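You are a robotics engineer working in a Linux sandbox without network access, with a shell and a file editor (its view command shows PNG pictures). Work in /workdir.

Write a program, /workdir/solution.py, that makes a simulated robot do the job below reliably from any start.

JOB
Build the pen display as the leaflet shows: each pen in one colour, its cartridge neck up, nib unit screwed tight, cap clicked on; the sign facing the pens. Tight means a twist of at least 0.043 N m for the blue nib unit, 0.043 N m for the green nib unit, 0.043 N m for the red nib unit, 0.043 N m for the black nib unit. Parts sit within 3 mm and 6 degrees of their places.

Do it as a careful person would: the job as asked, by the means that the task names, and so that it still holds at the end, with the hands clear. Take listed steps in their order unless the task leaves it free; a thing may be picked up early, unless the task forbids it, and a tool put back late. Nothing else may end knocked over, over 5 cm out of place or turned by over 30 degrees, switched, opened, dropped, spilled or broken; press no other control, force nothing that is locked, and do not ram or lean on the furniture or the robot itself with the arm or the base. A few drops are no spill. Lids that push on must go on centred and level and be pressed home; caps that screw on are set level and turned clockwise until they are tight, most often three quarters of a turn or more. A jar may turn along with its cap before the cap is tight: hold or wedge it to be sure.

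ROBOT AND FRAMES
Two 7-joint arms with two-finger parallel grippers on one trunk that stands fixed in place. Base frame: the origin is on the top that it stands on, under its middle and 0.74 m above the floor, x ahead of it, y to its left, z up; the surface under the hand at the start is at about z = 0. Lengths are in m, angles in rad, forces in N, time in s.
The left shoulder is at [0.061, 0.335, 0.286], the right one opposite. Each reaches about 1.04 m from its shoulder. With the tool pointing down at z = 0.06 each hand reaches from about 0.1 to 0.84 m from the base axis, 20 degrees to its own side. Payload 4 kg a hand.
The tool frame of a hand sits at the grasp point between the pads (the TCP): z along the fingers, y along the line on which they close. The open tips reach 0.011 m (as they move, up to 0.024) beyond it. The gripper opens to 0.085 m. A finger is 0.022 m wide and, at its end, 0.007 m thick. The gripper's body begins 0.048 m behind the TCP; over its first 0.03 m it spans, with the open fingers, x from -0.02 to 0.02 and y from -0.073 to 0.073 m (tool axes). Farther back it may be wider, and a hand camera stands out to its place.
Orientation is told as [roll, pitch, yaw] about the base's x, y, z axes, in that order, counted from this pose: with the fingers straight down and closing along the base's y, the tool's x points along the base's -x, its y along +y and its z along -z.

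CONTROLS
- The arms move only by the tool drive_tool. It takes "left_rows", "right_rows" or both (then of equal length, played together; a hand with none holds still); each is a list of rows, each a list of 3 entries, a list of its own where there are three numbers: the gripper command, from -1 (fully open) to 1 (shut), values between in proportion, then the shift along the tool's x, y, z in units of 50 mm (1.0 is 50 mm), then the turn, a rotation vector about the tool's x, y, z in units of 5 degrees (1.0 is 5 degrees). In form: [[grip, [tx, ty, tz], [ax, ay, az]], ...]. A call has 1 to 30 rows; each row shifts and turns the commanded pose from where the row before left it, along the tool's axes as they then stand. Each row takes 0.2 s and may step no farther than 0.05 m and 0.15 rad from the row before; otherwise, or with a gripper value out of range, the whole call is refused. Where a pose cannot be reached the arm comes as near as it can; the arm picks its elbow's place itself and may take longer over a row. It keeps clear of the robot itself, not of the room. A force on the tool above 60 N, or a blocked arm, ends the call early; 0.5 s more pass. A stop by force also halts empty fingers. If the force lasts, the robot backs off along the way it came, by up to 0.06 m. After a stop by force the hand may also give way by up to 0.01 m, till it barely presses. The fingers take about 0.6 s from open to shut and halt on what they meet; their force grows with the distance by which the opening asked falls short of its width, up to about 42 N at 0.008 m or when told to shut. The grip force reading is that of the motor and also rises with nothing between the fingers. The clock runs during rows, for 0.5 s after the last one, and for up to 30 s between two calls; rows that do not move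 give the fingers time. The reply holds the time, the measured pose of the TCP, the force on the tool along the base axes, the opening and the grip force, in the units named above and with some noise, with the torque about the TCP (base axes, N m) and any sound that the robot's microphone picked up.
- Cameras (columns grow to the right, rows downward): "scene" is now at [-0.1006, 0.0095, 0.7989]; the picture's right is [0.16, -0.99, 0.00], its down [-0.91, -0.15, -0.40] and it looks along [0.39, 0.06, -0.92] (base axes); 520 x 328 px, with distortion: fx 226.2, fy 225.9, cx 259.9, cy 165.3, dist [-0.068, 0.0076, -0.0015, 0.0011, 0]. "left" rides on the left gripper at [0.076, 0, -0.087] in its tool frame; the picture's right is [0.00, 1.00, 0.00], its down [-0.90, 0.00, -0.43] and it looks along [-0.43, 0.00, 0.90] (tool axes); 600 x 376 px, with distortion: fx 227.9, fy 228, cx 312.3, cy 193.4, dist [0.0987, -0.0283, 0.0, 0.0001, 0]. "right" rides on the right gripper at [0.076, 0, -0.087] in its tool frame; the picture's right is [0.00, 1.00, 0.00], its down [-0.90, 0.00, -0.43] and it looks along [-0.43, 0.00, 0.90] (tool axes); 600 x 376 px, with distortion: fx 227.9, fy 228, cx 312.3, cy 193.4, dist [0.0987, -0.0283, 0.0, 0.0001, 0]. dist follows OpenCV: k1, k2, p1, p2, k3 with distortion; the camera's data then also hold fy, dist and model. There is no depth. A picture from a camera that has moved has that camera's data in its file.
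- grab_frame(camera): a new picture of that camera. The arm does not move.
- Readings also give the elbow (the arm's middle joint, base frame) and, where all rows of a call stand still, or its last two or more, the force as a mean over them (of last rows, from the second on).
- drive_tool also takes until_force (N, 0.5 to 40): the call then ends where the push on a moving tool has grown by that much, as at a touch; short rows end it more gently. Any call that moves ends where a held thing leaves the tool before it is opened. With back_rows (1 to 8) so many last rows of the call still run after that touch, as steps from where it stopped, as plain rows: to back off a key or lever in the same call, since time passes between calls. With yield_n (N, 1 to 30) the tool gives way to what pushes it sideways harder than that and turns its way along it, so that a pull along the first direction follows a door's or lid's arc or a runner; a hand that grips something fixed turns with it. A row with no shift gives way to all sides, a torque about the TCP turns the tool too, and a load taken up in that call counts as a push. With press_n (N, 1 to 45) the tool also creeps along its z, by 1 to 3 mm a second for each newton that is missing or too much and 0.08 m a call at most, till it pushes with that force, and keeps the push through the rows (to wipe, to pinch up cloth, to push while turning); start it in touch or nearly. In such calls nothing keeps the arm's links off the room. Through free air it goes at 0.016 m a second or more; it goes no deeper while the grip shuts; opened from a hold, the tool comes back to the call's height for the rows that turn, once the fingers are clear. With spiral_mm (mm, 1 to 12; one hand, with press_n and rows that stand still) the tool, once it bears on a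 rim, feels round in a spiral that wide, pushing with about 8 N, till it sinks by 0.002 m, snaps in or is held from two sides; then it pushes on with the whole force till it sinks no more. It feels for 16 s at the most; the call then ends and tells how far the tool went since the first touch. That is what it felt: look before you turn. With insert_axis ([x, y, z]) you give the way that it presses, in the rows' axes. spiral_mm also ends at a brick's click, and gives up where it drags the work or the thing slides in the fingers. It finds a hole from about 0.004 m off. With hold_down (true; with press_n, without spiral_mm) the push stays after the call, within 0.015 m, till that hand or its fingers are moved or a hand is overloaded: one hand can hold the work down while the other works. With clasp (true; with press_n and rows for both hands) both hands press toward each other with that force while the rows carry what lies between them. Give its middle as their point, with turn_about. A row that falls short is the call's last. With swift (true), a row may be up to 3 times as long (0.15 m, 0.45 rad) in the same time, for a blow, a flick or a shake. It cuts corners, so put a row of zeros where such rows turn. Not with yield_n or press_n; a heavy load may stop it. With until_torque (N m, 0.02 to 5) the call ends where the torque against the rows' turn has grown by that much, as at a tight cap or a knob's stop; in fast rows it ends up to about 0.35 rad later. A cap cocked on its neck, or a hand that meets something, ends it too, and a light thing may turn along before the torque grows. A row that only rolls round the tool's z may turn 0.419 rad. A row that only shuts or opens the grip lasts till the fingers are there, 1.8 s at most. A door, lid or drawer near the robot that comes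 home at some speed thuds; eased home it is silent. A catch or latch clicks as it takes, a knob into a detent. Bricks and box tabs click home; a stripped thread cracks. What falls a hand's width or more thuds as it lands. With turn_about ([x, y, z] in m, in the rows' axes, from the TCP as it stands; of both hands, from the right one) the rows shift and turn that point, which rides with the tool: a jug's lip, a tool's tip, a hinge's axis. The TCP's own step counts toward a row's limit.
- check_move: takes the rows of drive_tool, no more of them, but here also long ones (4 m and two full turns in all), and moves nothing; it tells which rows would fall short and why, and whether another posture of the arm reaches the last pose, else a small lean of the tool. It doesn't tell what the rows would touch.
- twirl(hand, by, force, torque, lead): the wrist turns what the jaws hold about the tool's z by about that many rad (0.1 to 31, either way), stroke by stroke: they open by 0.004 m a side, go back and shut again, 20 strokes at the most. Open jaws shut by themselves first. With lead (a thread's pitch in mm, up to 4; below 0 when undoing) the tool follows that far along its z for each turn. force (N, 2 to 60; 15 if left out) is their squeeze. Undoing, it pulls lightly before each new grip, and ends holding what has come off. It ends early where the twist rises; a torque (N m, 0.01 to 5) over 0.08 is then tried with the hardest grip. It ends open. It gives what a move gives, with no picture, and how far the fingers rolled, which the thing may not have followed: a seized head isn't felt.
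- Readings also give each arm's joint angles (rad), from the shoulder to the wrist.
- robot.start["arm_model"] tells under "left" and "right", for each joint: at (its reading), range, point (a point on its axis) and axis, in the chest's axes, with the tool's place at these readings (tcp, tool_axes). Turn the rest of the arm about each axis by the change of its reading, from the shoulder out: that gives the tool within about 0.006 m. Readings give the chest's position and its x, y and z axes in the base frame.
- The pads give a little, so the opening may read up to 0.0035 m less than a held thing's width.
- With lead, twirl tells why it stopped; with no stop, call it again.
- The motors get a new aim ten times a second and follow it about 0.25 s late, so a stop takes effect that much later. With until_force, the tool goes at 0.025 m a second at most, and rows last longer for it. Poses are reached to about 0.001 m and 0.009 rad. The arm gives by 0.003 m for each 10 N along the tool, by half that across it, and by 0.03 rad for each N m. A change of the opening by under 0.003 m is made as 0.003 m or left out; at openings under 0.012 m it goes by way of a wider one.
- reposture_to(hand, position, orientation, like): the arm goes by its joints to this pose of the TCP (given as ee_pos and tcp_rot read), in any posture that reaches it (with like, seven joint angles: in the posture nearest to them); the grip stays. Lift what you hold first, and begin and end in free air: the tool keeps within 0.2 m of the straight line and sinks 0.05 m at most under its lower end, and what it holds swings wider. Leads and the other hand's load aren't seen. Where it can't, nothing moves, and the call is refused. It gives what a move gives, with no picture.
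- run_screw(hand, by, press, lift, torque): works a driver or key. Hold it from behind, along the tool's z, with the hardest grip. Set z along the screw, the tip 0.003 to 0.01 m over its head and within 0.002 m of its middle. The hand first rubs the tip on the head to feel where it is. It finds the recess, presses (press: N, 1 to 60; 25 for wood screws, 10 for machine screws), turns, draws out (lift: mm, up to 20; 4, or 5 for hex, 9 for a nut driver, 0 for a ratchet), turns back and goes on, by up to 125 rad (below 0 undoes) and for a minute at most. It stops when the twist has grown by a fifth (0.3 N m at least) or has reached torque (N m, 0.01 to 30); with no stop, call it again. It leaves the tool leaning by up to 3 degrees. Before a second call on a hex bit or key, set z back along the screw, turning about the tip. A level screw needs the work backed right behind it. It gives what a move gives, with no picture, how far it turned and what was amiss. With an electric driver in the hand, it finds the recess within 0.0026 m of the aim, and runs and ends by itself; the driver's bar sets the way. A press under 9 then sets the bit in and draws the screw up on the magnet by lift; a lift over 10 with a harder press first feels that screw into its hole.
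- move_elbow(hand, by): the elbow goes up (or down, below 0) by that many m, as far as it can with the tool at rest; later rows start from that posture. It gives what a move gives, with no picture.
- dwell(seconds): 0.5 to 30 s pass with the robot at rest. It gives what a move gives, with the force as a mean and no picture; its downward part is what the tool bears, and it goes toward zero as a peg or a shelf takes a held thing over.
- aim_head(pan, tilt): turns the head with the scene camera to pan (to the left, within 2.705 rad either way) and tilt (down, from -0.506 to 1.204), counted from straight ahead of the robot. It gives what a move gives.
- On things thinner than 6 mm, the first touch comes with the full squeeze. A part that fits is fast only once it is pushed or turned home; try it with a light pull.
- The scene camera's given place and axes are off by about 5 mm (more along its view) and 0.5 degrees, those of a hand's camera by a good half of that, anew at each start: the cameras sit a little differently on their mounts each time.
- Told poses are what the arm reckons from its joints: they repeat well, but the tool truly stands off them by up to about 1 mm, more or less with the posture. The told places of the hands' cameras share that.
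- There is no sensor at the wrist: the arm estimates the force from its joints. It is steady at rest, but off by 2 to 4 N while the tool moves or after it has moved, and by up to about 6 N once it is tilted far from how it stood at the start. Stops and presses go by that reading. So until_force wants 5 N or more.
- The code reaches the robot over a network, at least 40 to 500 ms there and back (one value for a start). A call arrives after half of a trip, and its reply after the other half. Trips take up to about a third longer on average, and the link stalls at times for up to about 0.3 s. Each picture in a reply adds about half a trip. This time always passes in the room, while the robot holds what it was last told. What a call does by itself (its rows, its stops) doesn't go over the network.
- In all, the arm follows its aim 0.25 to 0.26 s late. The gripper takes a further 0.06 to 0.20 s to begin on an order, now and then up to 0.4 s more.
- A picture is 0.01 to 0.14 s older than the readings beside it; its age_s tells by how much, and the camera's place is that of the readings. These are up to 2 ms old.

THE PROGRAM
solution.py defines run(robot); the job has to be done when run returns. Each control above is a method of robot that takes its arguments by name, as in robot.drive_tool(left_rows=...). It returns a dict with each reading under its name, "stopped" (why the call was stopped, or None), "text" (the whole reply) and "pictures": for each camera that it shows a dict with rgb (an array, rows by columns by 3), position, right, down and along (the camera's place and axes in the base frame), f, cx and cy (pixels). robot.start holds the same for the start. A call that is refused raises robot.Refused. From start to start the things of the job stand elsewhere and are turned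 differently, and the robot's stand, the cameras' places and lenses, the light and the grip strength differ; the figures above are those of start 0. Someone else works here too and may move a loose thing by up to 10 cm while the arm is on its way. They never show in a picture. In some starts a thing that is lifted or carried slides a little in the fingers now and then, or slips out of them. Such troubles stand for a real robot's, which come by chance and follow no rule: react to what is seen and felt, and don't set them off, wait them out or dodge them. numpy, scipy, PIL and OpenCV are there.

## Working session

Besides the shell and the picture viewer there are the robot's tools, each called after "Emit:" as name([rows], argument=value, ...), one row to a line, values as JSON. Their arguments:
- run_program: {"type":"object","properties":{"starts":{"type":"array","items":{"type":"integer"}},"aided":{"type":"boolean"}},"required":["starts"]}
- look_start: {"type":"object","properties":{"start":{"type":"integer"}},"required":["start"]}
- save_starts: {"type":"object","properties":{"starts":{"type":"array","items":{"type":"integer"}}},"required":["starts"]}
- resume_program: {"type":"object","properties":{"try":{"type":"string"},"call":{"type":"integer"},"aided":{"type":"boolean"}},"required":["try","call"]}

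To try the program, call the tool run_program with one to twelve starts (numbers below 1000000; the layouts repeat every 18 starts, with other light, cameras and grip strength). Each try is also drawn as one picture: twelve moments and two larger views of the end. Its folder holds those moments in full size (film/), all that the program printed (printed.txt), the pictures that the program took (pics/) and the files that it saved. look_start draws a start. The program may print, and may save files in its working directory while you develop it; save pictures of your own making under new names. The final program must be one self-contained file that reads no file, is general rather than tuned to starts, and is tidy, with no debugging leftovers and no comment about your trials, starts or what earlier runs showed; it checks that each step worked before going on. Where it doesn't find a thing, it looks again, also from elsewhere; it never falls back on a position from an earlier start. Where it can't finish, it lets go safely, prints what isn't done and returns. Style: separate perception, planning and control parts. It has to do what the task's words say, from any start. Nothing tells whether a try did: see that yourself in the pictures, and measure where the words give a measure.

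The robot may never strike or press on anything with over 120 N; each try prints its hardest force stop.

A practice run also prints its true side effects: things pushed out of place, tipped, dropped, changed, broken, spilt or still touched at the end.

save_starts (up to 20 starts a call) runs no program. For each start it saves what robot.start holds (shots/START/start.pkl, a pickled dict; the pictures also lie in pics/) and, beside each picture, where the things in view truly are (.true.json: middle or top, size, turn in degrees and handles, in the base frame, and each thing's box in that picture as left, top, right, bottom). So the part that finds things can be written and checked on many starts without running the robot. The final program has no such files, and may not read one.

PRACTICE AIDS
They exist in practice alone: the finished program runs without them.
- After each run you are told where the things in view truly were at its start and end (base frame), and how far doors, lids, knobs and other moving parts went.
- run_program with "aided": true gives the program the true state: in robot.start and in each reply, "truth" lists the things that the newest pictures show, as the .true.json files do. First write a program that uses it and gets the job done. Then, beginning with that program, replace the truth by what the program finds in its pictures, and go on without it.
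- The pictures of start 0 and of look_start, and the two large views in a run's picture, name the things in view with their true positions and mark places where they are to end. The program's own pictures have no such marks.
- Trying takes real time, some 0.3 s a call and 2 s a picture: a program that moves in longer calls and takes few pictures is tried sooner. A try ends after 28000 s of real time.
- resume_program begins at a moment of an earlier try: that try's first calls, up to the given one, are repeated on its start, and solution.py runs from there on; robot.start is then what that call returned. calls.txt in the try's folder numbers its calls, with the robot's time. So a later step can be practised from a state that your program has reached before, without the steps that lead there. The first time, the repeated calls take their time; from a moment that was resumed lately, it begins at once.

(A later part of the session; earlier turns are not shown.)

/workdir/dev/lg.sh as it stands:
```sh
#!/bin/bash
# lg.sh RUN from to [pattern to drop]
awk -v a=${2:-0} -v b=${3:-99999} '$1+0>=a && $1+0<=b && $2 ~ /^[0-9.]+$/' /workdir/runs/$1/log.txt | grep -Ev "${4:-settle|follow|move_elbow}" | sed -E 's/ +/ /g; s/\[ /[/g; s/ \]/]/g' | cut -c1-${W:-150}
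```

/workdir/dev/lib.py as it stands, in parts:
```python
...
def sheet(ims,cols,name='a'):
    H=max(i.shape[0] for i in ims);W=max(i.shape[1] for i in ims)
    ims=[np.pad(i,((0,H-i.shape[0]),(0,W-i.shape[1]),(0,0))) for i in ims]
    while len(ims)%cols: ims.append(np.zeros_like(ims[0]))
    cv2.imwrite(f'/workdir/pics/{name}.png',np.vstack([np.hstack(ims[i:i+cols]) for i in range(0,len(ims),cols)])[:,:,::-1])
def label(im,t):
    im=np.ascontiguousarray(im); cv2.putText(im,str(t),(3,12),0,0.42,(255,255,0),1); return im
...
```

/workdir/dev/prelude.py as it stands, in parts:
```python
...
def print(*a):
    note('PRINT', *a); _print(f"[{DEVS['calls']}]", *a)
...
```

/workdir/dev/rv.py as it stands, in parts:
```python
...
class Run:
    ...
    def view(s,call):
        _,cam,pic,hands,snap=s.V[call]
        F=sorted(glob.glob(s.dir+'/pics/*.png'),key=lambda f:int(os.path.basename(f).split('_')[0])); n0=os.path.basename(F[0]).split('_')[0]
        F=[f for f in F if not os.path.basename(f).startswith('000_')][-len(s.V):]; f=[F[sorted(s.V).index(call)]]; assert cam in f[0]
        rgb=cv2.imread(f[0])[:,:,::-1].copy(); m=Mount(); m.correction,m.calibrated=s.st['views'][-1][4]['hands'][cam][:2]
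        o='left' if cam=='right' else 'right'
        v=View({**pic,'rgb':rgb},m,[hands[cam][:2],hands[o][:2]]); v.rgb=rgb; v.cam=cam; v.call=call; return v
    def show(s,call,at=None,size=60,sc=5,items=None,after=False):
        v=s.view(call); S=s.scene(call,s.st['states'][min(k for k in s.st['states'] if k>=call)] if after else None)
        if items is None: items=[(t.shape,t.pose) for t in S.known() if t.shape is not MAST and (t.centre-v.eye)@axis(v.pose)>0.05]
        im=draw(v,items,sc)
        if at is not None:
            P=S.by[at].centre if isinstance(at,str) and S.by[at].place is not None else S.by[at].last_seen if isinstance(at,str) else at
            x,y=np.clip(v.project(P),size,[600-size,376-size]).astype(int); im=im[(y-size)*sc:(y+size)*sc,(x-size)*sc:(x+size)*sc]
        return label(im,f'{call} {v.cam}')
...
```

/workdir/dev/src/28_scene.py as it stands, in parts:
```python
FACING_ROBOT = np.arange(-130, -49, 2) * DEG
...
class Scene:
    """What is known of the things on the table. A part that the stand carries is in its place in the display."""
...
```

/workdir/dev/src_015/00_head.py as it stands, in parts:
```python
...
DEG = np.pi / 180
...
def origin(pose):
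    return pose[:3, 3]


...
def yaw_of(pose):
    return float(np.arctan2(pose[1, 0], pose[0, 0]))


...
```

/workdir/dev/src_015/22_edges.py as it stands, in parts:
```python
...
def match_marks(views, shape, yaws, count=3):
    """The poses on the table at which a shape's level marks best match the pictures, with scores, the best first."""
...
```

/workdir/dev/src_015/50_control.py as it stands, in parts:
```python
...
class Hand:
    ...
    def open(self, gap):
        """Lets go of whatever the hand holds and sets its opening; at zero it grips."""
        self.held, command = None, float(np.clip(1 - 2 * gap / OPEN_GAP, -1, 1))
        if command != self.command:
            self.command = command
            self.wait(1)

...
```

```bash
cd /workdir && cat dev/src/24_parts.py; sed -n 120,247p dev/src/10_shapes.py
```

```text
def evidence(views, shape, pose, others=(), least_seen=0.5):
    """How clearly the pictures show a shape's edges at a pose, each with the right colour inside; up to 1."""
    total, weight, whole = 0.0, 0.0, 1e-6
    for view in views:
        eye = transform(inverse(pose), view.eye)
        pixel = np.linalg.norm(eye - shape.centre) / view.focal[0]
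        points, across, inner, outer = shape.outline(eye, 0.7 * pixel)
        seen = view.sees(transform(pose, points), others)
        pixels = view.project(transform(pose, [points - 1.2 * pixel * across, points + 1.2 * pixel * across]))
        for material in set(inner):
            for beyond in set(outer[inner == material]):
                group = (inner == material) & (outer == beyond)
                inside, outside = sample(view.likeness(material), pixels[:, group & seen])
                size = np.sqrt(group.sum())
                total += softened(inside - outside).sum() / size
                weight, whole = weight + len(inside) / size, whole + size
    return float(total / max(weight, least_seen * whole))


def resemblance(views, kind, colour, ends, axes, reach):
    """A quick estimate of the evidence for a part in many placements, given by their lower ends and axes."""
    def step(material, inside, outside):
        inner, outer = sample(view.likeness(material or colour), view.project(np.array([inside, outside])))
        return softened(inner - outer)

    def surface(height, angle, margin=0.0):
        radius = np.maximum(kind.radius(height) + margin, 0)
        return ends + height * axes + radius * (np.cos(angle) * front + np.sin(angle) * side)

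    total = 0
    for view in views:
        toward = view.eye - ends - kind.length / 2 * axes
        side = unit(np.cross(axes, toward))
        front = np.cross(side, axes)
        gap = max(reach, 1.1 * np.linalg.norm(toward[0]) / view.focal[0])
        rising = np.sum(toward * axes, axis=1, keepdims=True) > 0
        score, weight = 0, 0
        for low, high, _, _, material in kind.profile:
            heights = (low + midpoints(high - low, 9) * (high - low))[:, None, None] * MM
            sides = np.array([step(material, surface(heights, angle, -gap), surface(heights, angle, gap))
                              for angle in (-np.pi / 2, np.pi / 2)])
            share = np.sqrt(high - low) * (2 if material and colour == 'black' else 1)
            score, weight = score + share * (sides.mean((0, 1)) + sides.min(0).mean(0)) / 2, weight + share
            if material:
                angles = np.array([-0.9, 0, 0.9])[:, None, None]
                inside = surface((low + high) / 2 * MM, angles)
                for height in (low * MM - gap, high * MM + gap):
                    if 0 < height < kind.length:
                        steps = step(material, inside, surface(height, angles))
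                        score, weight = score + 2.5 * (steps.mean(0) + steps.min(0)), weight + 5
        for height, sign, material in ((0, -1, kind.profile[0][4]), (kind.length - 1e-5, 1, kind.profile[-1][4])):
            rim = np.array([surface(height, angle + np.pi * (rising == (sign > 0))) for angle in (-0.7, 0, 0.7)])
            outward = sign * gap * unit(np.cross(toward, side))
            score, weight = score + 3 * step(material, rim - outward, rim + outward).mean(0), weight + 3
        total = total + score / weight
    return total / len(views)


def colour_spots(views, colour, others, count=8):
    """The places low over the table where the pictures agree on a small patch of a colour, the clearest first."""
    heights = np.array([7, 14, 21, 30, 42, 56]) * MM
    maps = []
    for height in heights:
        total, weight = 0, 0.4
        for view in views:
            pixels = view.project(map_points(height))
            seen, level = sample(view.open_mask, pixels), sample(view.likeness(colour), pixels)
            level = cv2.GaussianBlur(np.where(seen > 0.99, np.maximum(level, 0.15 * level), 2), (0, 0), 0.8)
            patches = cv2.morphologyEx(level, cv2.MORPH_TOPHAT, np.ones((15, 15)))
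            total, weight = total + seen * np.minimum(patches, 0.6), weight + seen
        maps.append(cv2.GaussianBlur(total / weight, (0, 0), 1.5))
    maps = np.array(maps)
    cells = np.argwhere((maps == ndimage.maximum_filter(maps, (11, 9, 9))) & (maps > 0.04))
    spots = np.c_[MAP_X[cells[:, 1]], MAP_Y[cells[:, 2]], heights[cells[:, 0]]][np.argsort(-maps[tuple(cells.T)])]
    for thing in others:
        spots = spots[thing.clearance(spots) > (-6 * MM if thing.shape is BOARD else 4 * MM if thing.kind else 1 * MM)]
    return spots[:count]


def views_of_spot(views, spot, others, count=5):
    """The nearest views that show a place and its surroundings."""
    around = spot + np.array([0 * X, X, -X, Y, -Y]) * 0.02
    clear = [view for view in views if view.sees(around).all() and view.sees(spot[None], others, 0)[0]]
    return sorted(clear, key=lambda view: np.linalg.norm(view.eye - spot))[:count]


def directions(tilts, yaws):
    return np.stack(np.broadcast_arrays(np.sin(tilts) * np.cos(yaws), np.sin(tilts) * np.sin(yaws), np.cos(tilts)), -1)


class Ground:
    """The heights of the table and of the furniture on it around a spot."""

    def __init__(self, spot, things):
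        self.corner = spot[:2] - 0.08
        cells = np.stack(np.meshgrid(np.arange(80), np.arange(80)), -1).reshape(-1, 2)
        points, eye = np.c_[self.corner + cells * 2 * MM, np.zeros(len(cells))], spot * [1, 1, 0] + 10 * Z
        shares = [thing.shape.cast(*(transform(inverse(thing.pose), p) for p in (eye, points)))[1]
                  for thing in things if thing.shape in (STAND, RACK, BOARD)]
        self.heights = np.float32(10 * (1 - np.min(shares + [np.ones(len(cells))], axis=0))).reshape(80, 80)

    def lowest(self, kind, places, tilts, yaws):
        """The height of a part's middle where it is let down, at each of these places and in these directions."""
        along, down = directions(tilts, yaws), directions(tilts + np.pi / 2, yaws)
        heights = np.unique(np.r_[np.linspace(0, kind.length, 6), [section[1] * MM for section in kind.profile]] - 1e-5)
        rims = np.array([(height - kind.length / 2) * along + kind.radius(height) * down for height in heights])
        return (sample(self.heights, (places + rims[..., :2] - self.corner) / (2 * MM)) - rims[..., 2]).max(0)

    def resting(self, kind, places, yaws):
        """The tilt at which a part comes to lie at each place, and the height of its middle."""
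        tilts = np.arange(63, 127, 4.5) * DEG
        heights = self.lowest(kind, places, tilts[:, None], yaws)
        return tilts[heights.argmin(0)], heights.min(0)


def guesses(kind, spot, ground, random):
    """Placements to begin a search with, lying, upright and leaning: rows of x, y, yaw, tilt and lift."""
    yaws, along, across = np.mgrid[0:2 * np.pi:10 * DEG, -0.4:0.41:0.07, -3:4].reshape(3, -1)
    places = spot[:2] + (along * kind.length * np.array([np.cos(yaws), np.sin(yaws)])
                         + across * 3.3 * MM * np.array([-np.sin(yaws), np.cos(yaws)])).T
    lying = np.c_[places, yaws, ground.resting(kind, places, yaws)[0], 0 * yaws]
    upright = np.mgrid[-7:8, -7:8, 0:3, :1, :1].reshape(5, -1).T * [2.5 * MM, 2.5 * MM, 120 * DEG, 0, 0]
    upright[:, :2] += spot[:2]
    leaning = random.permutation(lying)[:400] + random.normal(0, [0, 0, 0, 30 * DEG, 6 * MM], (400, 5))
    return np.vstack([lying, upright, leaning])


def placements(views, kind, colour, spot, ground):
    """A few different poses of a part near a spot, with their scores, from a random search that favours rest."""
    random = np.random.default_rng(0)
    tries = guesses(kind, spot, ground, random)
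    for spread, reach, families in ((2, 3.5, 24), (1.6, 2.7, 16), (1.2, 2, 10), (0.8, 1.6, 6), (0.5, 1.3, 4), (0, 1.2, 4)):
        places, yaws, tilts, lifts = tries[:, :2], tries[:, 2], tries[:, 3], np.abs(tries[:, 4])
        axes, heights = directions(tilts, yaws), ground.lowest(kind, places, tilts, yaws) + lifts
        ends = np.c_[places, heights] - kind.length / 2 * axes
        unrest = np.minimum(np.abs(heights - ground.resting(kind, places, yaws)[1]), lifts + 0.03 * np.abs(tilts))
        scores = resemblance(views, kind, colour, ends, axes, reach * MM) - 0.15 * np.tanh(unrest / (8 * MM))
        left, best = np.argsort(-scores), []
        while len(left) and len(best) < families:
            best.append(left[0])
            apart = [np.linalg.norm(end[left] - end[left[0]], axis=1) for end in (ends, ends + kind.length * axes)]
            left = left[np.maximum(*apart) > 6 * MM]
        best = list(dict.fromkeys(best + [np.argmax(scores - np.abs(tilts))]))
        if scores[best[0]] < 0.1:
            break
        children = np.repeat(tries[best], 400 // len(best), axis=0)
        noise = random.normal(0, spread, children.shape) * [MM, MM, 3 * DEG, 1.5 * DEG, 0.4 * MM]
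        tries = np.vstack([tries[best], children + noise])
    return [(pose_along(ends[i], axes[i], heading(yaws[i] + np.pi / 2)), float(scores[i])) for i in best]


LYING, STANDING = slack(2, 1, 4, 6), slack(2, 0.7, 0.3, 4)
FAINT, CLEAR = 0.25, 0.5


def colour_lead(views, part, pose, others):
    """By how much the middle of a pen part looks more like its own colour than like that of any other pen."""
    heights = [low + share * (high - low) for low, high, *_, material in part.kind.profile if not material
               for share in midpoints(high - low, 3)]
    points = transform(pose, np.outer(heights, Z) * MM)
    seen = np.vstack([sample(view.image, view.project(points[view.sees(points, others, 0)])) for view in views])
    if not len(seen):
        return 0.0
    leads = {colour: 0.06 if colour == 'black' else np.percentile(likeness(seen, colour), 65) for colour in PENS}
    return leads.pop(part.colour) - max(leads.values())


def weighed(views, part, pose, sigmas, others, reaches=(2, 1.5)):
    """A pose of a part fitted to the pictures, and a score up to 1 for how clearly it is seen there."""
    pose = fit(views, part.shape, pose, sigmas, others, reaches)[0]
    lead = colour_lead(views, part, pose, others) if part.colour in PENS else 0
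    doubt = lead * (2 if part.kind in (BARREL, CARTRIDGE) else 5)
    return pose, float(evidence(views, part.shape, pose, others) * np.clip(1 + doubt, 0.4, 1))


def match_part(views, part, spot, others):
    """The best pose for a loose part near a spot, and its score."""
    options = placements(views, part.kind, part.colour, spot, Ground(spot, others))
    matches = [(options[0][0], 0.0)]
    for pose, rough in options:
        upright = axis(pose)[2] > np.cos(12 * DEG)
        if rough > max(0.1, options[0][1] - (0.3 if upright else 0.15)):
            start = shift(origin(pose) + (axis(pose) - Z) * part.kind.length / 2) if upright else pose
            pose, score = weighed(views, part, start, STANDING if upright else LYING, others)
            matches.append((pose, score if upright else min(score + 0.1, 0.7 * score + 0.3 * rough)))
    return max(matches, key=lambda match: match[1])


def overlap(part, pose, other, other_pose):
    """Whether two parts at these poses would run through each other."""
    core = transform(pose, np.outer(np.linspace(0.1, 0.9, 9), part.kind.length * Z))
    return other.shape.clearance(transform(inverse(other_pose), core)).min() < 1 * MM


def share_out(options):
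    """The best choice among the matches of several parts in which no two of them overlap."""
    lists = [[(None, FAINT, None)] + sorted(matches, key=lambda match: -match[1])[:4] for matches in options.values()]
    for choice in sorted(itertools.product(*lists), key=lambda choice: -sum(match[1] for match in choice)):
        found = {part: match for part, match in zip(options, choice) if match[0] is not None}
        if not any(overlap(a, found[a][0], b, found[b][0]) for a, b in itertools.combinations(found, 2)):
            return found
    return {}
        """The edges seen from the eye: points, directions across them, and the materials behind and ahead."""
        points, along, first, second = self.edges
        rays = points - eye
        across = unit(np.cross(rays, along))
        if self.marks:
            return points, across, np.full(len(points), self.materials[0]), np.full(len(points), '')
        facing = np.array([np.sum(normal * rays, axis=1) < 0 for normal in (first, second)])
        sharp = np.sum(first * second, axis=1) < 0.7
        keep = (facing[0] != facing[1]) | (facing[0] & sharp)
        points, across = points[keep], across[keep]
        seen = self.cast(eye, points, -0.3 * MM)[1] > 1 - 0.5 * MM / np.linalg.norm(points - eye, axis=1)
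        behind, ahead = (self.cast(eye, points + side * pixel * across)[0] for side in (-1, 1))
        flip = behind == ''
        across[flip] *= -1
        behind, ahead = np.where(flip, ahead, behind), np.where(flip, behind, ahead)
        keep = seen & (behind != ahead)
        return points[keep], across[keep], behind[keep], ahead[keep]

    @functools.cache
    def hull(self, step):
        """Points along all edges and across all faces, for collision checks."""
        points = []
        for piece in self.pieces:
            for (a, b, c, d), _ in piece.faces():
                u = np.linspace(0, 1, 2 + int(np.linalg.norm(b - a) / step))[:, None, None]
                v = np.linspace(0, 1, 2 + int(np.linalg.norm(d - a) / step))[None, :, None]
                points.append(((a + u * (b - a)) * (1 - v) + (d + u * (c - d)) * v).reshape(-1, 3))
        points = np.vstack(points)
        points = points[np.unique(np.round(points / (step / 3)), axis=0, return_index=True)[1]]
        return points[self.clearance(points) > -0.5 * MM]


OPEN_GAP = 0.0853
CAMERA_IN_TOOL = pose_along([0.076, 0, -0.087], [-0.43, 0, 0.903], Y)


def fingertip(gap):
    """How far the fingertips reach beyond the TCP at an opening."""
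    return 0.011 + np.sqrt(0.0575 ** 2 - (gap / 2 - 0.0057) ** 2) - 0.044


@functools.cache
def gripper(gap_mm):
    """The palm, the fingers and their links at an opening, in the tool's frame."""
    pad, tip = gap_mm / 2, fingertip(gap_mm * MM) / MM
    knuckle = (63 + 0.11 * gap_mm, -63 - 0.26 * gap_mm)
    links = ((11, [(pad, tip), (pad + 7.5, tip), (pad + 7.5, tip - 38), (pad, tip - 38)]),
             (12, [(pad + 3, tip - 6), (pad + 12.5, tip - 6), (pad + 31, tip - 47), (pad + 3, tip - 50)]),
             (19, [(pad + 1, tip - 39), (pad + 14, tip - 39), (21, -84), (7, -84)]),
             (15, [(pad + 19, tip - 51), (pad + 31, tip - 47), knuckle, (30, -90)]))
    pieces = [extruded(width, [(side * y, z) for y, z in outline]) for width, outline in links for side in (1, -1)]
    return Shape(pieces + [extruded(14, [(-20, -50), (20, -50), (42, -82), (42, -105), (-42, -105), (-42, -82)])])


WRIST = Shape([lathe(-310, -100, 40, 40, 'white', 12), box((35, 102), (-15, 15), (-130, -84), 'black'),
               box((-56, -28), (-20, 20), (-125, -85), 'black'), box((35, 82), (-47, 47), (-165, -135), 'white')])
LIMB = Shape([lathe(0, 420, 50, 50, 'white', 12)])

PENS = ('blue', 'green', 'red', 'black')
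INKS = ('purple', 'orange')
STAND_TOP, STAND_FLOOR = 30 * MM, 8 * MM
PEN_HOLES = {colour: np.array([x, -30, 0]) * MM for colour, x in zip(PENS, (-72, -24, 24, 72))}
INK_WELLS = {colour: np.array([x, 27, 0]) * MM for colour, x in zip(INKS, (-85, 85))}
SIGN_SLOT = np.array([0, 35, 0]) * MM

STAND = Shape([box((-120, 120), (-60, 60), (0, 30), 'white')], spacing=3 * MM, marks=[
    rectangle(-120, 120, -60, 60, 30) * MM, rectangle(-46, 46, -2.1, 2.1, 30)[::-1] * MM + SIGN_SLOT,
    *(polygon(9, 30, 6)[::-1] * MM + hole for hole in PEN_HOLES.values()),
    *(polygon(18, 30)[::-1] * MM + well for well in INK_WELLS.values())])

BOARD_TOP, RACK_TOP, RACK_FLOOR = 12 * MM, 24 * MM, 6 * MM
ROWS = [[np.array([x, y, 0]) * MM for x in (-75, -25, 25, 75)] for y in (0, -52)]
RACK_SLOT = np.array([0, 58, 0]) * MM
RACK = Shape([box((-105, 105), (-80, 80), (0, 24), 'wood')], [rectangle(-105, 105, -80, 80, 24) * MM], 4 * MM)
BOARD = Shape([box((-105, 105), (-80, 80), (0, 12), 'wood')]
              + [lathe(12, 24, 5.2, 5.2, 'wood', 12).moved(shift(place)) for row in ROWS for place in row],
              [rectangle(-105, 105, -80, 80, 12) * MM], 4 * MM)
TRAY = Shape([Piece(bevelled(146, 111, 10, 0) * MM, bevelled(152, 117, 10, 44) * MM, 'grey'),
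              Piece(rectangle(-135, 135, -100, 100, 44) * MM, rectangle(-80, 80, -45, 45, 115) * MM, 'grey')],
             [rectangle(-152, 152, -117, 117, 44) * MM, rectangle(-145, 145, -110, 110, 44)[::-1] * MM], 5 * MM)
LEANING = shift([0, -0.0965, 0.003]) @ turn(X * 54 * DEG)
LEAFLET = Shape([extruded(210, [(-97, 0), (97, 0), (95, 266), (-97, 3)], 'white')], spacing=5 * MM, marks=[
    transform(LEANING, rectangle(-210, 210, 0, 325, 0) * MM),
    transform(LEANING, rectangle(31, 177, 12, 77, 0)[::-1] * MM)])
MAST = Shape([Piece(polygon(60, 0, 12) * MM, polygon(40, 800, 12) * MM - 0.1 * X, 'black')])


@dataclass(frozen=True)
class Kind:
    """A kind of part. Its origin is the middle of its lower end; lengths in the profile are millimetres."""
    name: str
    colours: tuple
    profile: tuple      # sections from below: (from, to, lower radius, upper radius, material or None for its colour)
    seat: float         # the height of its lower end in the finished display
    entry: float        # the height at which its lower end meets what takes it
    top_grip: float     # how far above its lower end the fingertips are when it is held from above
    flats: int = 0      # how many flat sides it has, one of them toward +x; none if it is round

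    @property
    def length(self):
        return self.profile[-1][1] * MM

    def radius(self, height):
        heights = np.ravel([(low, high - 1e-6) for low, high, *_ in self.profile]) * MM
        return np.interp(height, heights, np.ravel([section[2:4] for section in self.profile]) * MM)

    def width(self, low, high):
        """Its greatest thickness between two heights."""
        return 2 * self.radius(np.linspace(low, high, 20)).max()

    @functools.cache
    def shape(self, colour):
        if self is SIGN:
            return Shape([box((-1.5, 1.3), (-45, 45), (0, 110), 'white'), box((1.3, 1.5), (-45, 45), (0, 110), colour)])
        return Shape([lathe(*size, material or colour, 24 if material or not self.flats else self.flats)
                      for *size, material in self.profile])


BARREL = Kind('barrel', PENS, ((0, 78, 8.5, 8.5, None), (78, 86, 6, 6, 'gold')), STAND_FLOOR, STAND_TOP, 56 * MM, 6)
CARTRIDGE = Kind('cartridge', PENS, ((0, 65, 3.4, 3.4, None), (65, 73, 3.2, 3.2, 'white')), 34.5 * MM, 94 * MM, 58 * MM)
NIB = Kind('nib unit', PENS, ((0, 3, 8.6, 8.6, 'gold'), (3, 14, 8.5, 8.5, None), (14, 24, 6.2, 6.2, None),
                              (24, 32, 6.2, 5.2, None), (32, 51, 3.6, 1, 'gold')), 86.5 * MM, 107.5 * MM, 18 * MM)
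CAP = Kind('cap', PENS, ((0, 3, 8.7, 8.7, None), (3, 7, 9, 9, 'gold'), (7, 44, 8.8, 8.7, None),
                         (44, 47, 8.7, 6.5, None)), 100 * MM, 138 * MM, 25 * MM)
BOTTLE = Kind('ink bottle', INKS, ((0, 13.5, 17, 17, None), (13.5, 30, 17.2, 17.2, 'white'), (30, 34, 17, 17, None),
                                   (34, 42, 17, 12, None), (42, 58.5, 13, 13, None)), STAND_FLOOR, STAND_TOP, 43 * MM)
SIGN = Kind('sign', ('teal',), ((0, 110, 1.5, 1.5, None),), STAND_FLOOR, STAND_TOP, 85 * MM, 2)
LEAFLET_STEPS = (BARREL, CARTRIDGE, NIB, CAP, BOTTLE, SIGN)
```

```bash
cd /workdir && grep -n -B2 -A6 check_move dev/e3.py | head -60; grep -i -m8 "row\|fall" runs/006_start0/printed.txt | cut -c1-400;  grep -i -m8 "row\|fall" runs/004_start0/printed.txt | cut -c1-400; sed -n 1,119p dev/src/10_shapes.py
```

```text
35-    x.go(Rr,H-zp*.0165,Rp); x.snap(Rr,'h_p0'); x.snap(L,'h_q0')
36-    x.go(L,H+a*.075,Rq); x.snap(Rr,'h_p1'); x.snap(L,'h_q1')
37:    rows=x.rows(L,H+a*.038,Rq,.005); P(robot.check_move(left_rows=rows)['text'])
38-    x.go(L,H+a*.038,Rq,.005,until_force=8); x.snap(Rr,'h_p2'); x.snap(L,'h_q2'); x.snap('scene','h_s2')
39-    x.gap(L,0); x.say(Rr,'P'); x.snap(Rr,'h_p3'); x.snap(L,'h_q3')
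40-    x.gap(Rr,.05); x.rel(Rr,-zp*.035); x.gap(Rr,.085);x.snap(Rr,'h_p4'); x.snap(L,'h_q4')
41-    x.go(L,H+a*.038,Rq@Rz(90*D)); x.snap(Rr,'h_p5'); x.snap(L,'h_q5')


# ======================================================================================================
# Models of the things and of the gripper
# ======================================================================================================

class Piece:
    """A convex solid between two polygons with the same number of corners."""

    def __init__(self, bottom, top, material):
        self.bottom, self.top, self.material = np.array(bottom, float), np.array(top, float), material
        self.corners = np.vstack([self.bottom, self.top])
        base, ahead = self.bottom, np.roll(self.bottom, -1, axis=0)
        lid = np.cross(base[1] - base[0], base[2] - base[0])
        normals = unit(np.vstack([np.cross(ahead - base, self.top - base), lid, lid]))
        anchors = np.vstack([base, base[0], self.top[0]])
        normals *= np.sign(np.sum((anchors - self.corners.mean(0)) * normals, axis=1))[:, None]
        self.normals, self.offsets = normals, np.sum(normals * anchors, axis=1)

    def moved(self, pose):
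        return Piece(transform(pose, self.bottom), transform(pose, self.top), self.material)

    def edges(self):
        """Each edge as its two ends and the normals of its two faces."""
        count = len(self.bottom)
        for i in range(count):
            j = (i + 1) % count
            yield self.bottom[j], self.top[j], self.normals[i], self.normals[j]
            yield self.bottom[i], self.bottom[j], self.normals[i], self.normals[count]
            yield self.top[i], self.top[j], self.normals[i], self.normals[count + 1]

    def faces(self):
        """Each face as quadrilaterals, with its normal."""
        count = len(self.bottom)
        for i in range(count):
            j = (i + 1) % count
            yield (self.bottom[i], self.bottom[j], self.top[j], self.top[i]), self.normals[i]
        for ring, normal in ((self.bottom, self.normals[count]), (self.top, self.normals[count + 1])):
            for i in range(count // 2 - 1):
                yield (ring[i], ring[i + 1], ring[-i - 2], ring[-i - 1]), normal


def polygon(radius, z, sides=24):
    """A regular polygon with a flat toward +x; the radius is that of its flats."""
    angles = (np.arange(sides) + 0.5) * 2 * np.pi / sides
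    radius = radius / np.cos(np.pi / sides) if sides < 12 else radius
    return np.c_[radius * np.cos(angles), radius * np.sin(angles), np.full(sides, z)]


def rectangle(x0, x1, y0, y1, z):
    return np.array([[x0, y0, z], [x1, y0, z], [x1, y1, z], [x0, y1, z]], float)


def bevelled(x, y, bevel, z):
    """A rectangle of these half sides with its corners cut off."""
    half = [(x - bevel, -y), (x, bevel - y), (x, y - bevel), (x - bevel, y)]
    return np.array([(side * a, side * b, z) for side in (1, -1) for a, b in half], float)


def lathe(z0, z1, r0, r1, material, sides=24):
    """A cylinder or cone around z, given in millimetres."""
    return Piece(polygon(r0, z0, sides) * MM, polygon(r1, z1, sides) * MM, material)


def box(xs, ys, zs, material):
    """A box, given by its ranges in millimetres."""
    return Piece(rectangle(*xs, *ys, zs[0]) * MM, rectangle(*xs, *ys, zs[1]) * MM, material)


def extruded(half_width, outline, material='black'):
    """A prism along x, given by its outline in millimetres."""
    return Piece(*(np.array([(x, y, z) for y, z in outline]) * MM for x in (-half_width, half_width)), material)


def midpoints(length, spacing):
    count = max(1, round(length / spacing))
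    return (np.arange(count) + 0.5) / count


class Shape:
    """A union of convex pieces. Marks are outlines by which it is found, its top face lying to their left."""

    def __init__(self, pieces, marks=(), spacing=2 * MM):
        self.pieces, self.marks, self.spacing = pieces, marks, spacing
        self.materials = np.array([piece.material for piece in pieces] + [''])
        self.normals = np.vstack([piece.normals for piece in pieces])
        self.offsets = np.concatenate([piece.offsets for piece in pieces])
        self.firsts = np.cumsum([0] + [len(piece.offsets) for piece in pieces[:-1]])
        corners = np.vstack([piece.corners for piece in pieces])
        self.low, self.high = corners.min(0), corners.max(0)
        self.centre = (self.low + self.high) / 2
        self.radius = np.linalg.norm(corners - self.centre, axis=1).max()

    def clearance(self, points):
        """A lower bound on each point's distance from the shape, negative inside."""
        heights = points @ self.normals.T - self.offsets
        return np.maximum.reduceat(heights, self.firsts, axis=1).min(1)

    def cast(self, eye, points, margin=0.0):
        """What the rays from the eye through the points meet first: its material, and the share of the way to it."""
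        rate = (points - eye) @ self.normals.T
        crossing = (self.offsets + margin - self.normals @ eye) / np.where(rate == 0, 1e-12, rate)
        enter = np.maximum.reduceat(np.where(rate < 0, crossing, 0), self.firsts, axis=1)
        leave = np.minimum.reduceat(np.where(rate >= 0, crossing, np.inf), self.firsts, axis=1)
        enter = np.c_[np.where(enter < leave, enter, np.inf), np.full(len(points), 1e6)]
        return self.materials[enter.argmin(1)], enter.min(1)

    def edges(self):
        """Points along the marks, or else along all edges: each with its direction and its faces' normals."""
        if self.marks:
            lines = [(a, b, Z, -Z) for mark in self.marks for a, b in zip(mark, np.roll(mark, -1, axis=0))]
        else:
            lines = [edge for piece in self.pieces for edge in piece.edges()]
        samples = [(a + share * (b - a), unit(b - a), first, second) for a, b, first, second in lines
                   for share in midpoints(np.linalg.norm(b - a), self.spacing)]
        return np.array(samples).transpose(1, 0, 2)

    def outline(self, eye, pixel):
```

```bash
cd /workdir && export OMP_NUM_THREADS=1 OPENBLAS_NUM_THREADS=1; cat dev/lib.py; python - <<'E'
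exec(open('/workdir/dev/rv.py').read().split("if __name__")[0])
r=Run('016_start8'); ks=sorted(r.V)[:11]; print(ks)
V=[r.view(k) for k in ks]
sheet([label(v.rgb,str(v.call)) for v in V],4)
S=Scene()
for th in S.furniture:
    yaws = np.arange(0, 360, 3) * DEG if th is S.stand else FACING_ROBOT
    print(th.name,[(origin(p)[:2].round(3),round(yaw_of(p)/DEG),round(s,2)) for p,s in match_marks(V,th.shape,yaws,3)])
E
```

```text
import glob,pickle,time,sys,os
import numpy as np, cv2
np.set_printoptions(suppress=True,precision=2,linewidth=170)
def note(*a): print(*[round(x,2) if isinstance(x,float) else x for x in a]) if VERB else None
VERB=False
def part_error(part,pose): return ''
for _f in sorted(glob.glob('/workdir/dev/src/*.py')):
    exec(compile(open(_f).read(),_f,'exec'))
STARTS=[0,1,19]+list(range(2,18))
def load(s): return pickle.load(open(sorted(glob.glob(f'/workdir/runs/*_start{s}/data.pkl'))[-1],'rb'))
def tpose(t):
    """true pose, origin at the middle"""
    a=(t['yaw']-90)*DEG; ti=t['tilt']*DEG
    if t['tilt']==0: return shift(t['centre'])@turn(Z*t['yaw']*DEG)
    return pose_along(t['centre'],heading(a)*np.sin(ti)+Z*np.cos(ti),heading(a+np.pi/2))
def rdpose(rd,h):
    p=shift(rd[h+'_ee_pos']); p[:3,:3]=Rotation.from_euler('xyz',rd[h+'_tcp_rot']).as_matrix()@np.diag([-1.,1,-1]); return p
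def rawproj(p,P):
    q=(P-p['position'])@np.c_[p['right'],p['down'],p['along']]; x=q[...,:2]/q[...,2:]; r2=(x*x).sum(-1,keepdims=True)
    return x*(1+p['dist'][0]*r2+p['dist'][1]*r2*r2)*p['f']+[p['cx'],p['cy']]
def sheet(ims,cols,name='a'):
    H=max(i.shape[0] for i in ims);W=max(i.shape[1] for i in ims)
    ims=[np.pad(i,((0,H-i.shape[0]),(0,W-i.shape[1]),(0,0))) for i in ims]
    while len(ims)%cols: ims.append(np.zeros_like(ims[0]))
    cv2.imwrite(f'/workdir/pics/{name}.png',np.vstack([np.hstack(ims[i:i+cols]) for i in range(0,len(ims),cols)])[:,:,::-1])
def label(im,t):
    im=np.ascontiguousarray(im); cv2.putText(im,str(t),(3,12),0,0.42,(255,255,0),1); return im
def views_of(d,mounts=None):
    mounts=mounts or {'left':Mount(),'right':Mount()}; out=[]
    for p in d['pics']:
        if p['tag'] in('away','gripper'): continue
        c=p['cam']; o='left' if c=='right' else 'right'
        v=View(p['pic'],mounts[c],[(rdpose(p['rd'],h),float(np.clip(p['rd'][h+'_finger_gap'],0,OPEN_GAP))) for h in(c,o)]); v.tag=p['tag']; v.cam=c; v.truth={t['name']:t for t in p['truth']}; v.rgb=p['pic']['rgb']; out.append(v)
    return out,mounts
def calibrated(s,M=[]):
    if not M: M.append(pickle.load(open('/workdir/dev/mounts.pkl','rb')))
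    d=load(s); V,m=views_of(d)
    for c in m: m[c].correction=M[0][s][c]; m[c].calibrated=True
    return d,V
def err(p,t,sym=360): return np.r_[(origin(p)[:2]-t['centre'][:2])*1000,(yaw_of(p)/DEG-t['yaw']+sym/2)%sym-sym/2]
def draw(v,items,sc=2,box=None):
    im=cv2.resize(v.rgb,None,fx=sc,fy=sc,interpolation=cv2.INTER_CUBIC)
    for sh,T in items:
        P=sh.outline(transform(inverse(T),v.eye),.0006)[0]
        for x,y in (v.project(transform(T,P))+.5)*sc-.5:
            if 0<=x<im.shape[1]-1 and 0<=y<im.shape[0]-1: im[round(y),round(x)]=(0,255,255)
    return im
if os.path.exists('/workdir/pics/a.png'): os.remove('/workdir/pics/a.png')
def place_change(a, b): return f'd{(origin(b) - origin(a)) / MM} r{rotation_of(b @ inverse(a)) / DEG}'
[7, 10, 13, 16, 20, 24, 27, 31, 35, 38, 42]
stand [(array([ 0.32, -0.03]), 24, 0.61), (array([ 0.27, -0.05]), 24, 0.38), (array([ 0.37, -0.01]), 24, 0.32)]
leaflet [(array([ 0.64, -0.01]), -88, 0.4), (array([ 0.56, -0.34]), -90, 0.32), (array([0.55, 0.19]), -84, 0.25)]
rack [(array([ 0.34, -0.3 ]), -92, 0.56), (array([0.34, 0.23]), -90, 0.54), (array([0.43, 0.23]), -84, 0.25)]
peg board [(array([ 0.34, -0.3 ]), -90, 0.63), (array([0.34, 0.23]), -90, 0.55), (array([ 0.39, -0.3 ]), -90, 0.28)]
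tray [(array([ 0.56, -0.45]), -90, 0.2), (array([ 0.55, -0.75]), -90, 0.15), (array([ 0.41, -0.05]), -88, 0.14)]
```

View /workdir/pics/a.png

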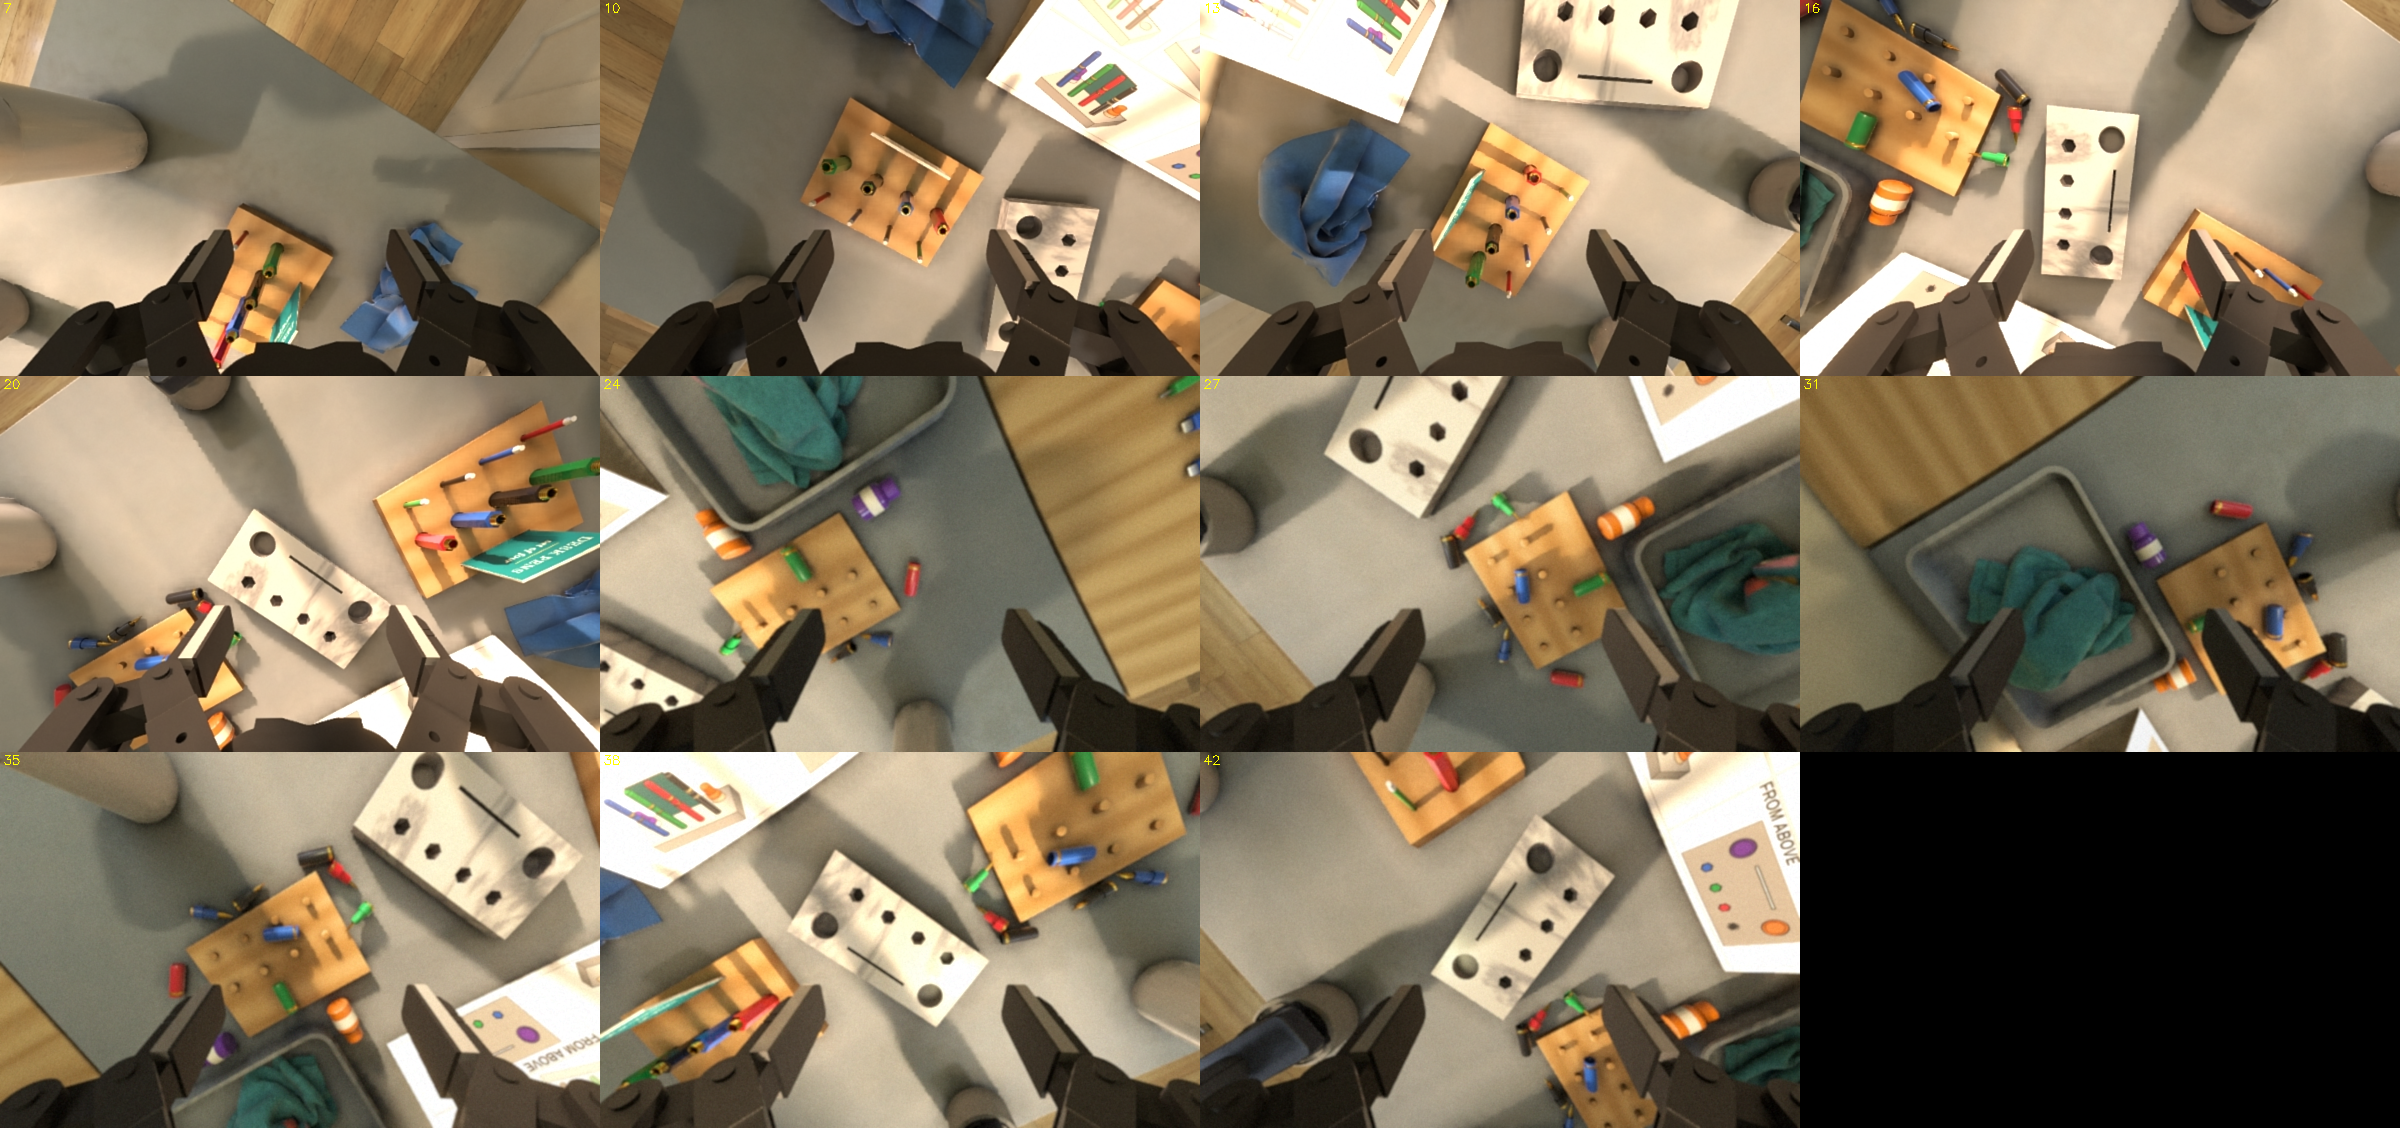

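```bash
cd /workdir && export OMP_NUM_THREADS=1 OPENBLAS_NUM_THREADS=1; grep -h "confirm.*\(barrel\|cartridge\|sign\)" runs/016_*/log.txt | grep False | sed -E 's/ +/ /g' | cut -c1-130 | awk 'NR<=30'; W=130 dev/lg.sh 016_start4 205 232; python - <<'E'
exec(open('/workdir/dev/rv.py').read().split("if __name__")[0])
ims=[]
for n,c,p in (('4',102,'green barrel'),('4',230,'green barrel'),('7',211,'green barrel'),('6',104,'red barrel'),('10',105,'blue barrel'),('10',108,'red barrel'),('10',111,'black barrel'),('11',101,'red barrel')):
    r=Run('016_start'+n); ims.append(r.show(c,p,size=55,sc=4))
sheet(ims,4)
E
```

```text
 105 231.4 confirm blue barrel 0.20 False at [334.3 155.03 49.37] tilt 0 err [-0.7 0.03 0.37] tt 0
 108 234.0 confirm red barrel 0.11 False at [335.64 104.79 49.07] tilt 0 err [ 0.64 -0.21 0.07] tt 0
 111 236.7 confirm black barrel 0.23 False at [334.69 205.36 49.12] tilt 0 err [-0.31 0.36 0.12] tt 0
 101 214.7 confirm red barrel 0.15 False at [333.92 55.57 49.88] tilt 1 err [-1.08 0.57 0.88] tt 0
 133 313.6 confirm green barrel 0.20 False at [338.15 394.31 49.23] tilt 0 err [-0.85 -0.69 0.23] tt 0
 102 216.0 confirm green barrel 0.20 False at [345.77 146.57 48.69] tilt 0 err [-0.23 -0.43 -0.31] tt 0
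 210 380.0 confirm green barrel 0.19 False at [345.52 146.61 49.05] tilt 0 err [ 0.52 -0.39 0.05] tt 0
 230 416.6 confirm green barrel 0.20 False at [345.59 146.47 49.52] tilt 0 err [ 0.59 -0.53 0.52] tt 0
 250 453.4 confirm green barrel 0.18 False at [345.34 146.33 48.86] tilt 0 err [ 0.34 -0.67 -0.14] tt 0
 270 488.8 confirm green barrel 0.20 False at [345.38 146.27 49.28] tilt 0 err [ 0.38 -0.73 0.28] tt 0
 290 525.0 confirm green barrel 0.21 False at [345.35 146.18 49.35] tilt 0 err [ 0.35 -0.82 0.35] tt 0
 310 561.3 confirm green barrel 0.15 False at [345.46 146.34 49.22] tilt 0 err [ 0.46 -0.66 0.22] tt 0
 330 598.6 confirm green barrel 0.20 False at [345.48 146.25 49.36] tilt 0 err [ 0.48 -0.75 0.36] tt 0
 350 633.6 confirm green barrel 0.17 False at [345.19 146.38 49.19] tilt 0 err [ 0.19 -0.62 0.19] tt 0
 370 670.1 confirm green barrel 0.17 False at [345.49 146.44 49.52] tilt 0 err [ 0.49 -0.56 0.52] tt 0
 104 229.8 confirm red barrel 0.08 False at [335.44 55.04 50.18] tilt 0 err [0.44 0.04 1.18] tt 0
 210 406.8 confirm red barrel 0.13 False at [334.84 54.88 49.6 ] tilt 0 err [-0.16 -0.12 0.6 ] tt 0
 134 282.2 confirm green barrel 0.14 False at [334.44 204.25 49.06] tilt 0 err [-0.56 -0.75 0.06] tt 0
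 211 414.5 confirm green barrel 0.08 False at [333.78 204.61 49.64] tilt 0 err [-0.22 -0.39 0.64] tt 0
 231 455.0 confirm green barrel 0.09 False at [333.9 205.02 49.53] tilt 0 err [-0.1 0.02 0.53] tt 0
 251 493.4 confirm green barrel 0.07 False at [333.9 204.75 49.43] tilt 0 err [-0.1 -0.25 0.43] tt 0
 271 531.6 confirm green barrel 0.07 False at [334.14 204.7 50.08] tilt 0 err [ 0.14 -0.3 1.08] tt 0
 291 572.2 confirm green barrel 0.10 False at [333.68 204.92 49.76] tilt 0 err [-0.32 -0.08 0.76] tt 0
 311 610.6 confirm green barrel 0.07 False at [333.77 205.02 49.75] tilt 0 err [-0.23 0.02 0.75] tt 0
 331 649.2 confirm green barrel 0.14 False at [333.98 204.54 49.53] tilt 0 err [-0.02 -0.46 0.53] tt 0
 351 689.4 confirm green barrel 0.06 False at [333.83 204.84 49.58] tilt 0 err [-0.17 -0.16 0.58] tt 0
 371 726.6 confirm green barrel 0.10 False at [333.75 204.51 48.99] tilt 0 err [-0.25 -0.49 -0.01] tt 0
 205 368.3 found green barrel 0.52 at [346.04 147.16 49.3] tilt 0 err [1.04 0.16 0.3] tt 0
 205 368.3 == green barrel 3
 210 380.0 confirm green barrel 0.19 False at [345.52 146.61 49.05] tilt 0 err [0.52 -0.39 0.05] tt 0
 210 380.0 PRINT Setback: the green barrel was not where it had been seen.
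 210 380.0 == green barrel 4
 225 404.7 found green barrel 0.51 at [346.07 146.93 49.82] tilt 0 err [1.07 -0.07 0.82] tt 0
 225 404.7 == green barrel 5
 230 416.6 confirm green barrel 0.20 False at [345.59 146.47 49.52] tilt 0 err [0.59 -0.53 0.52] tt 0
 230 416.6 PRINT Setback: the green barrel was not where it had been seen.
 230 416.6 == green barrel 6
```

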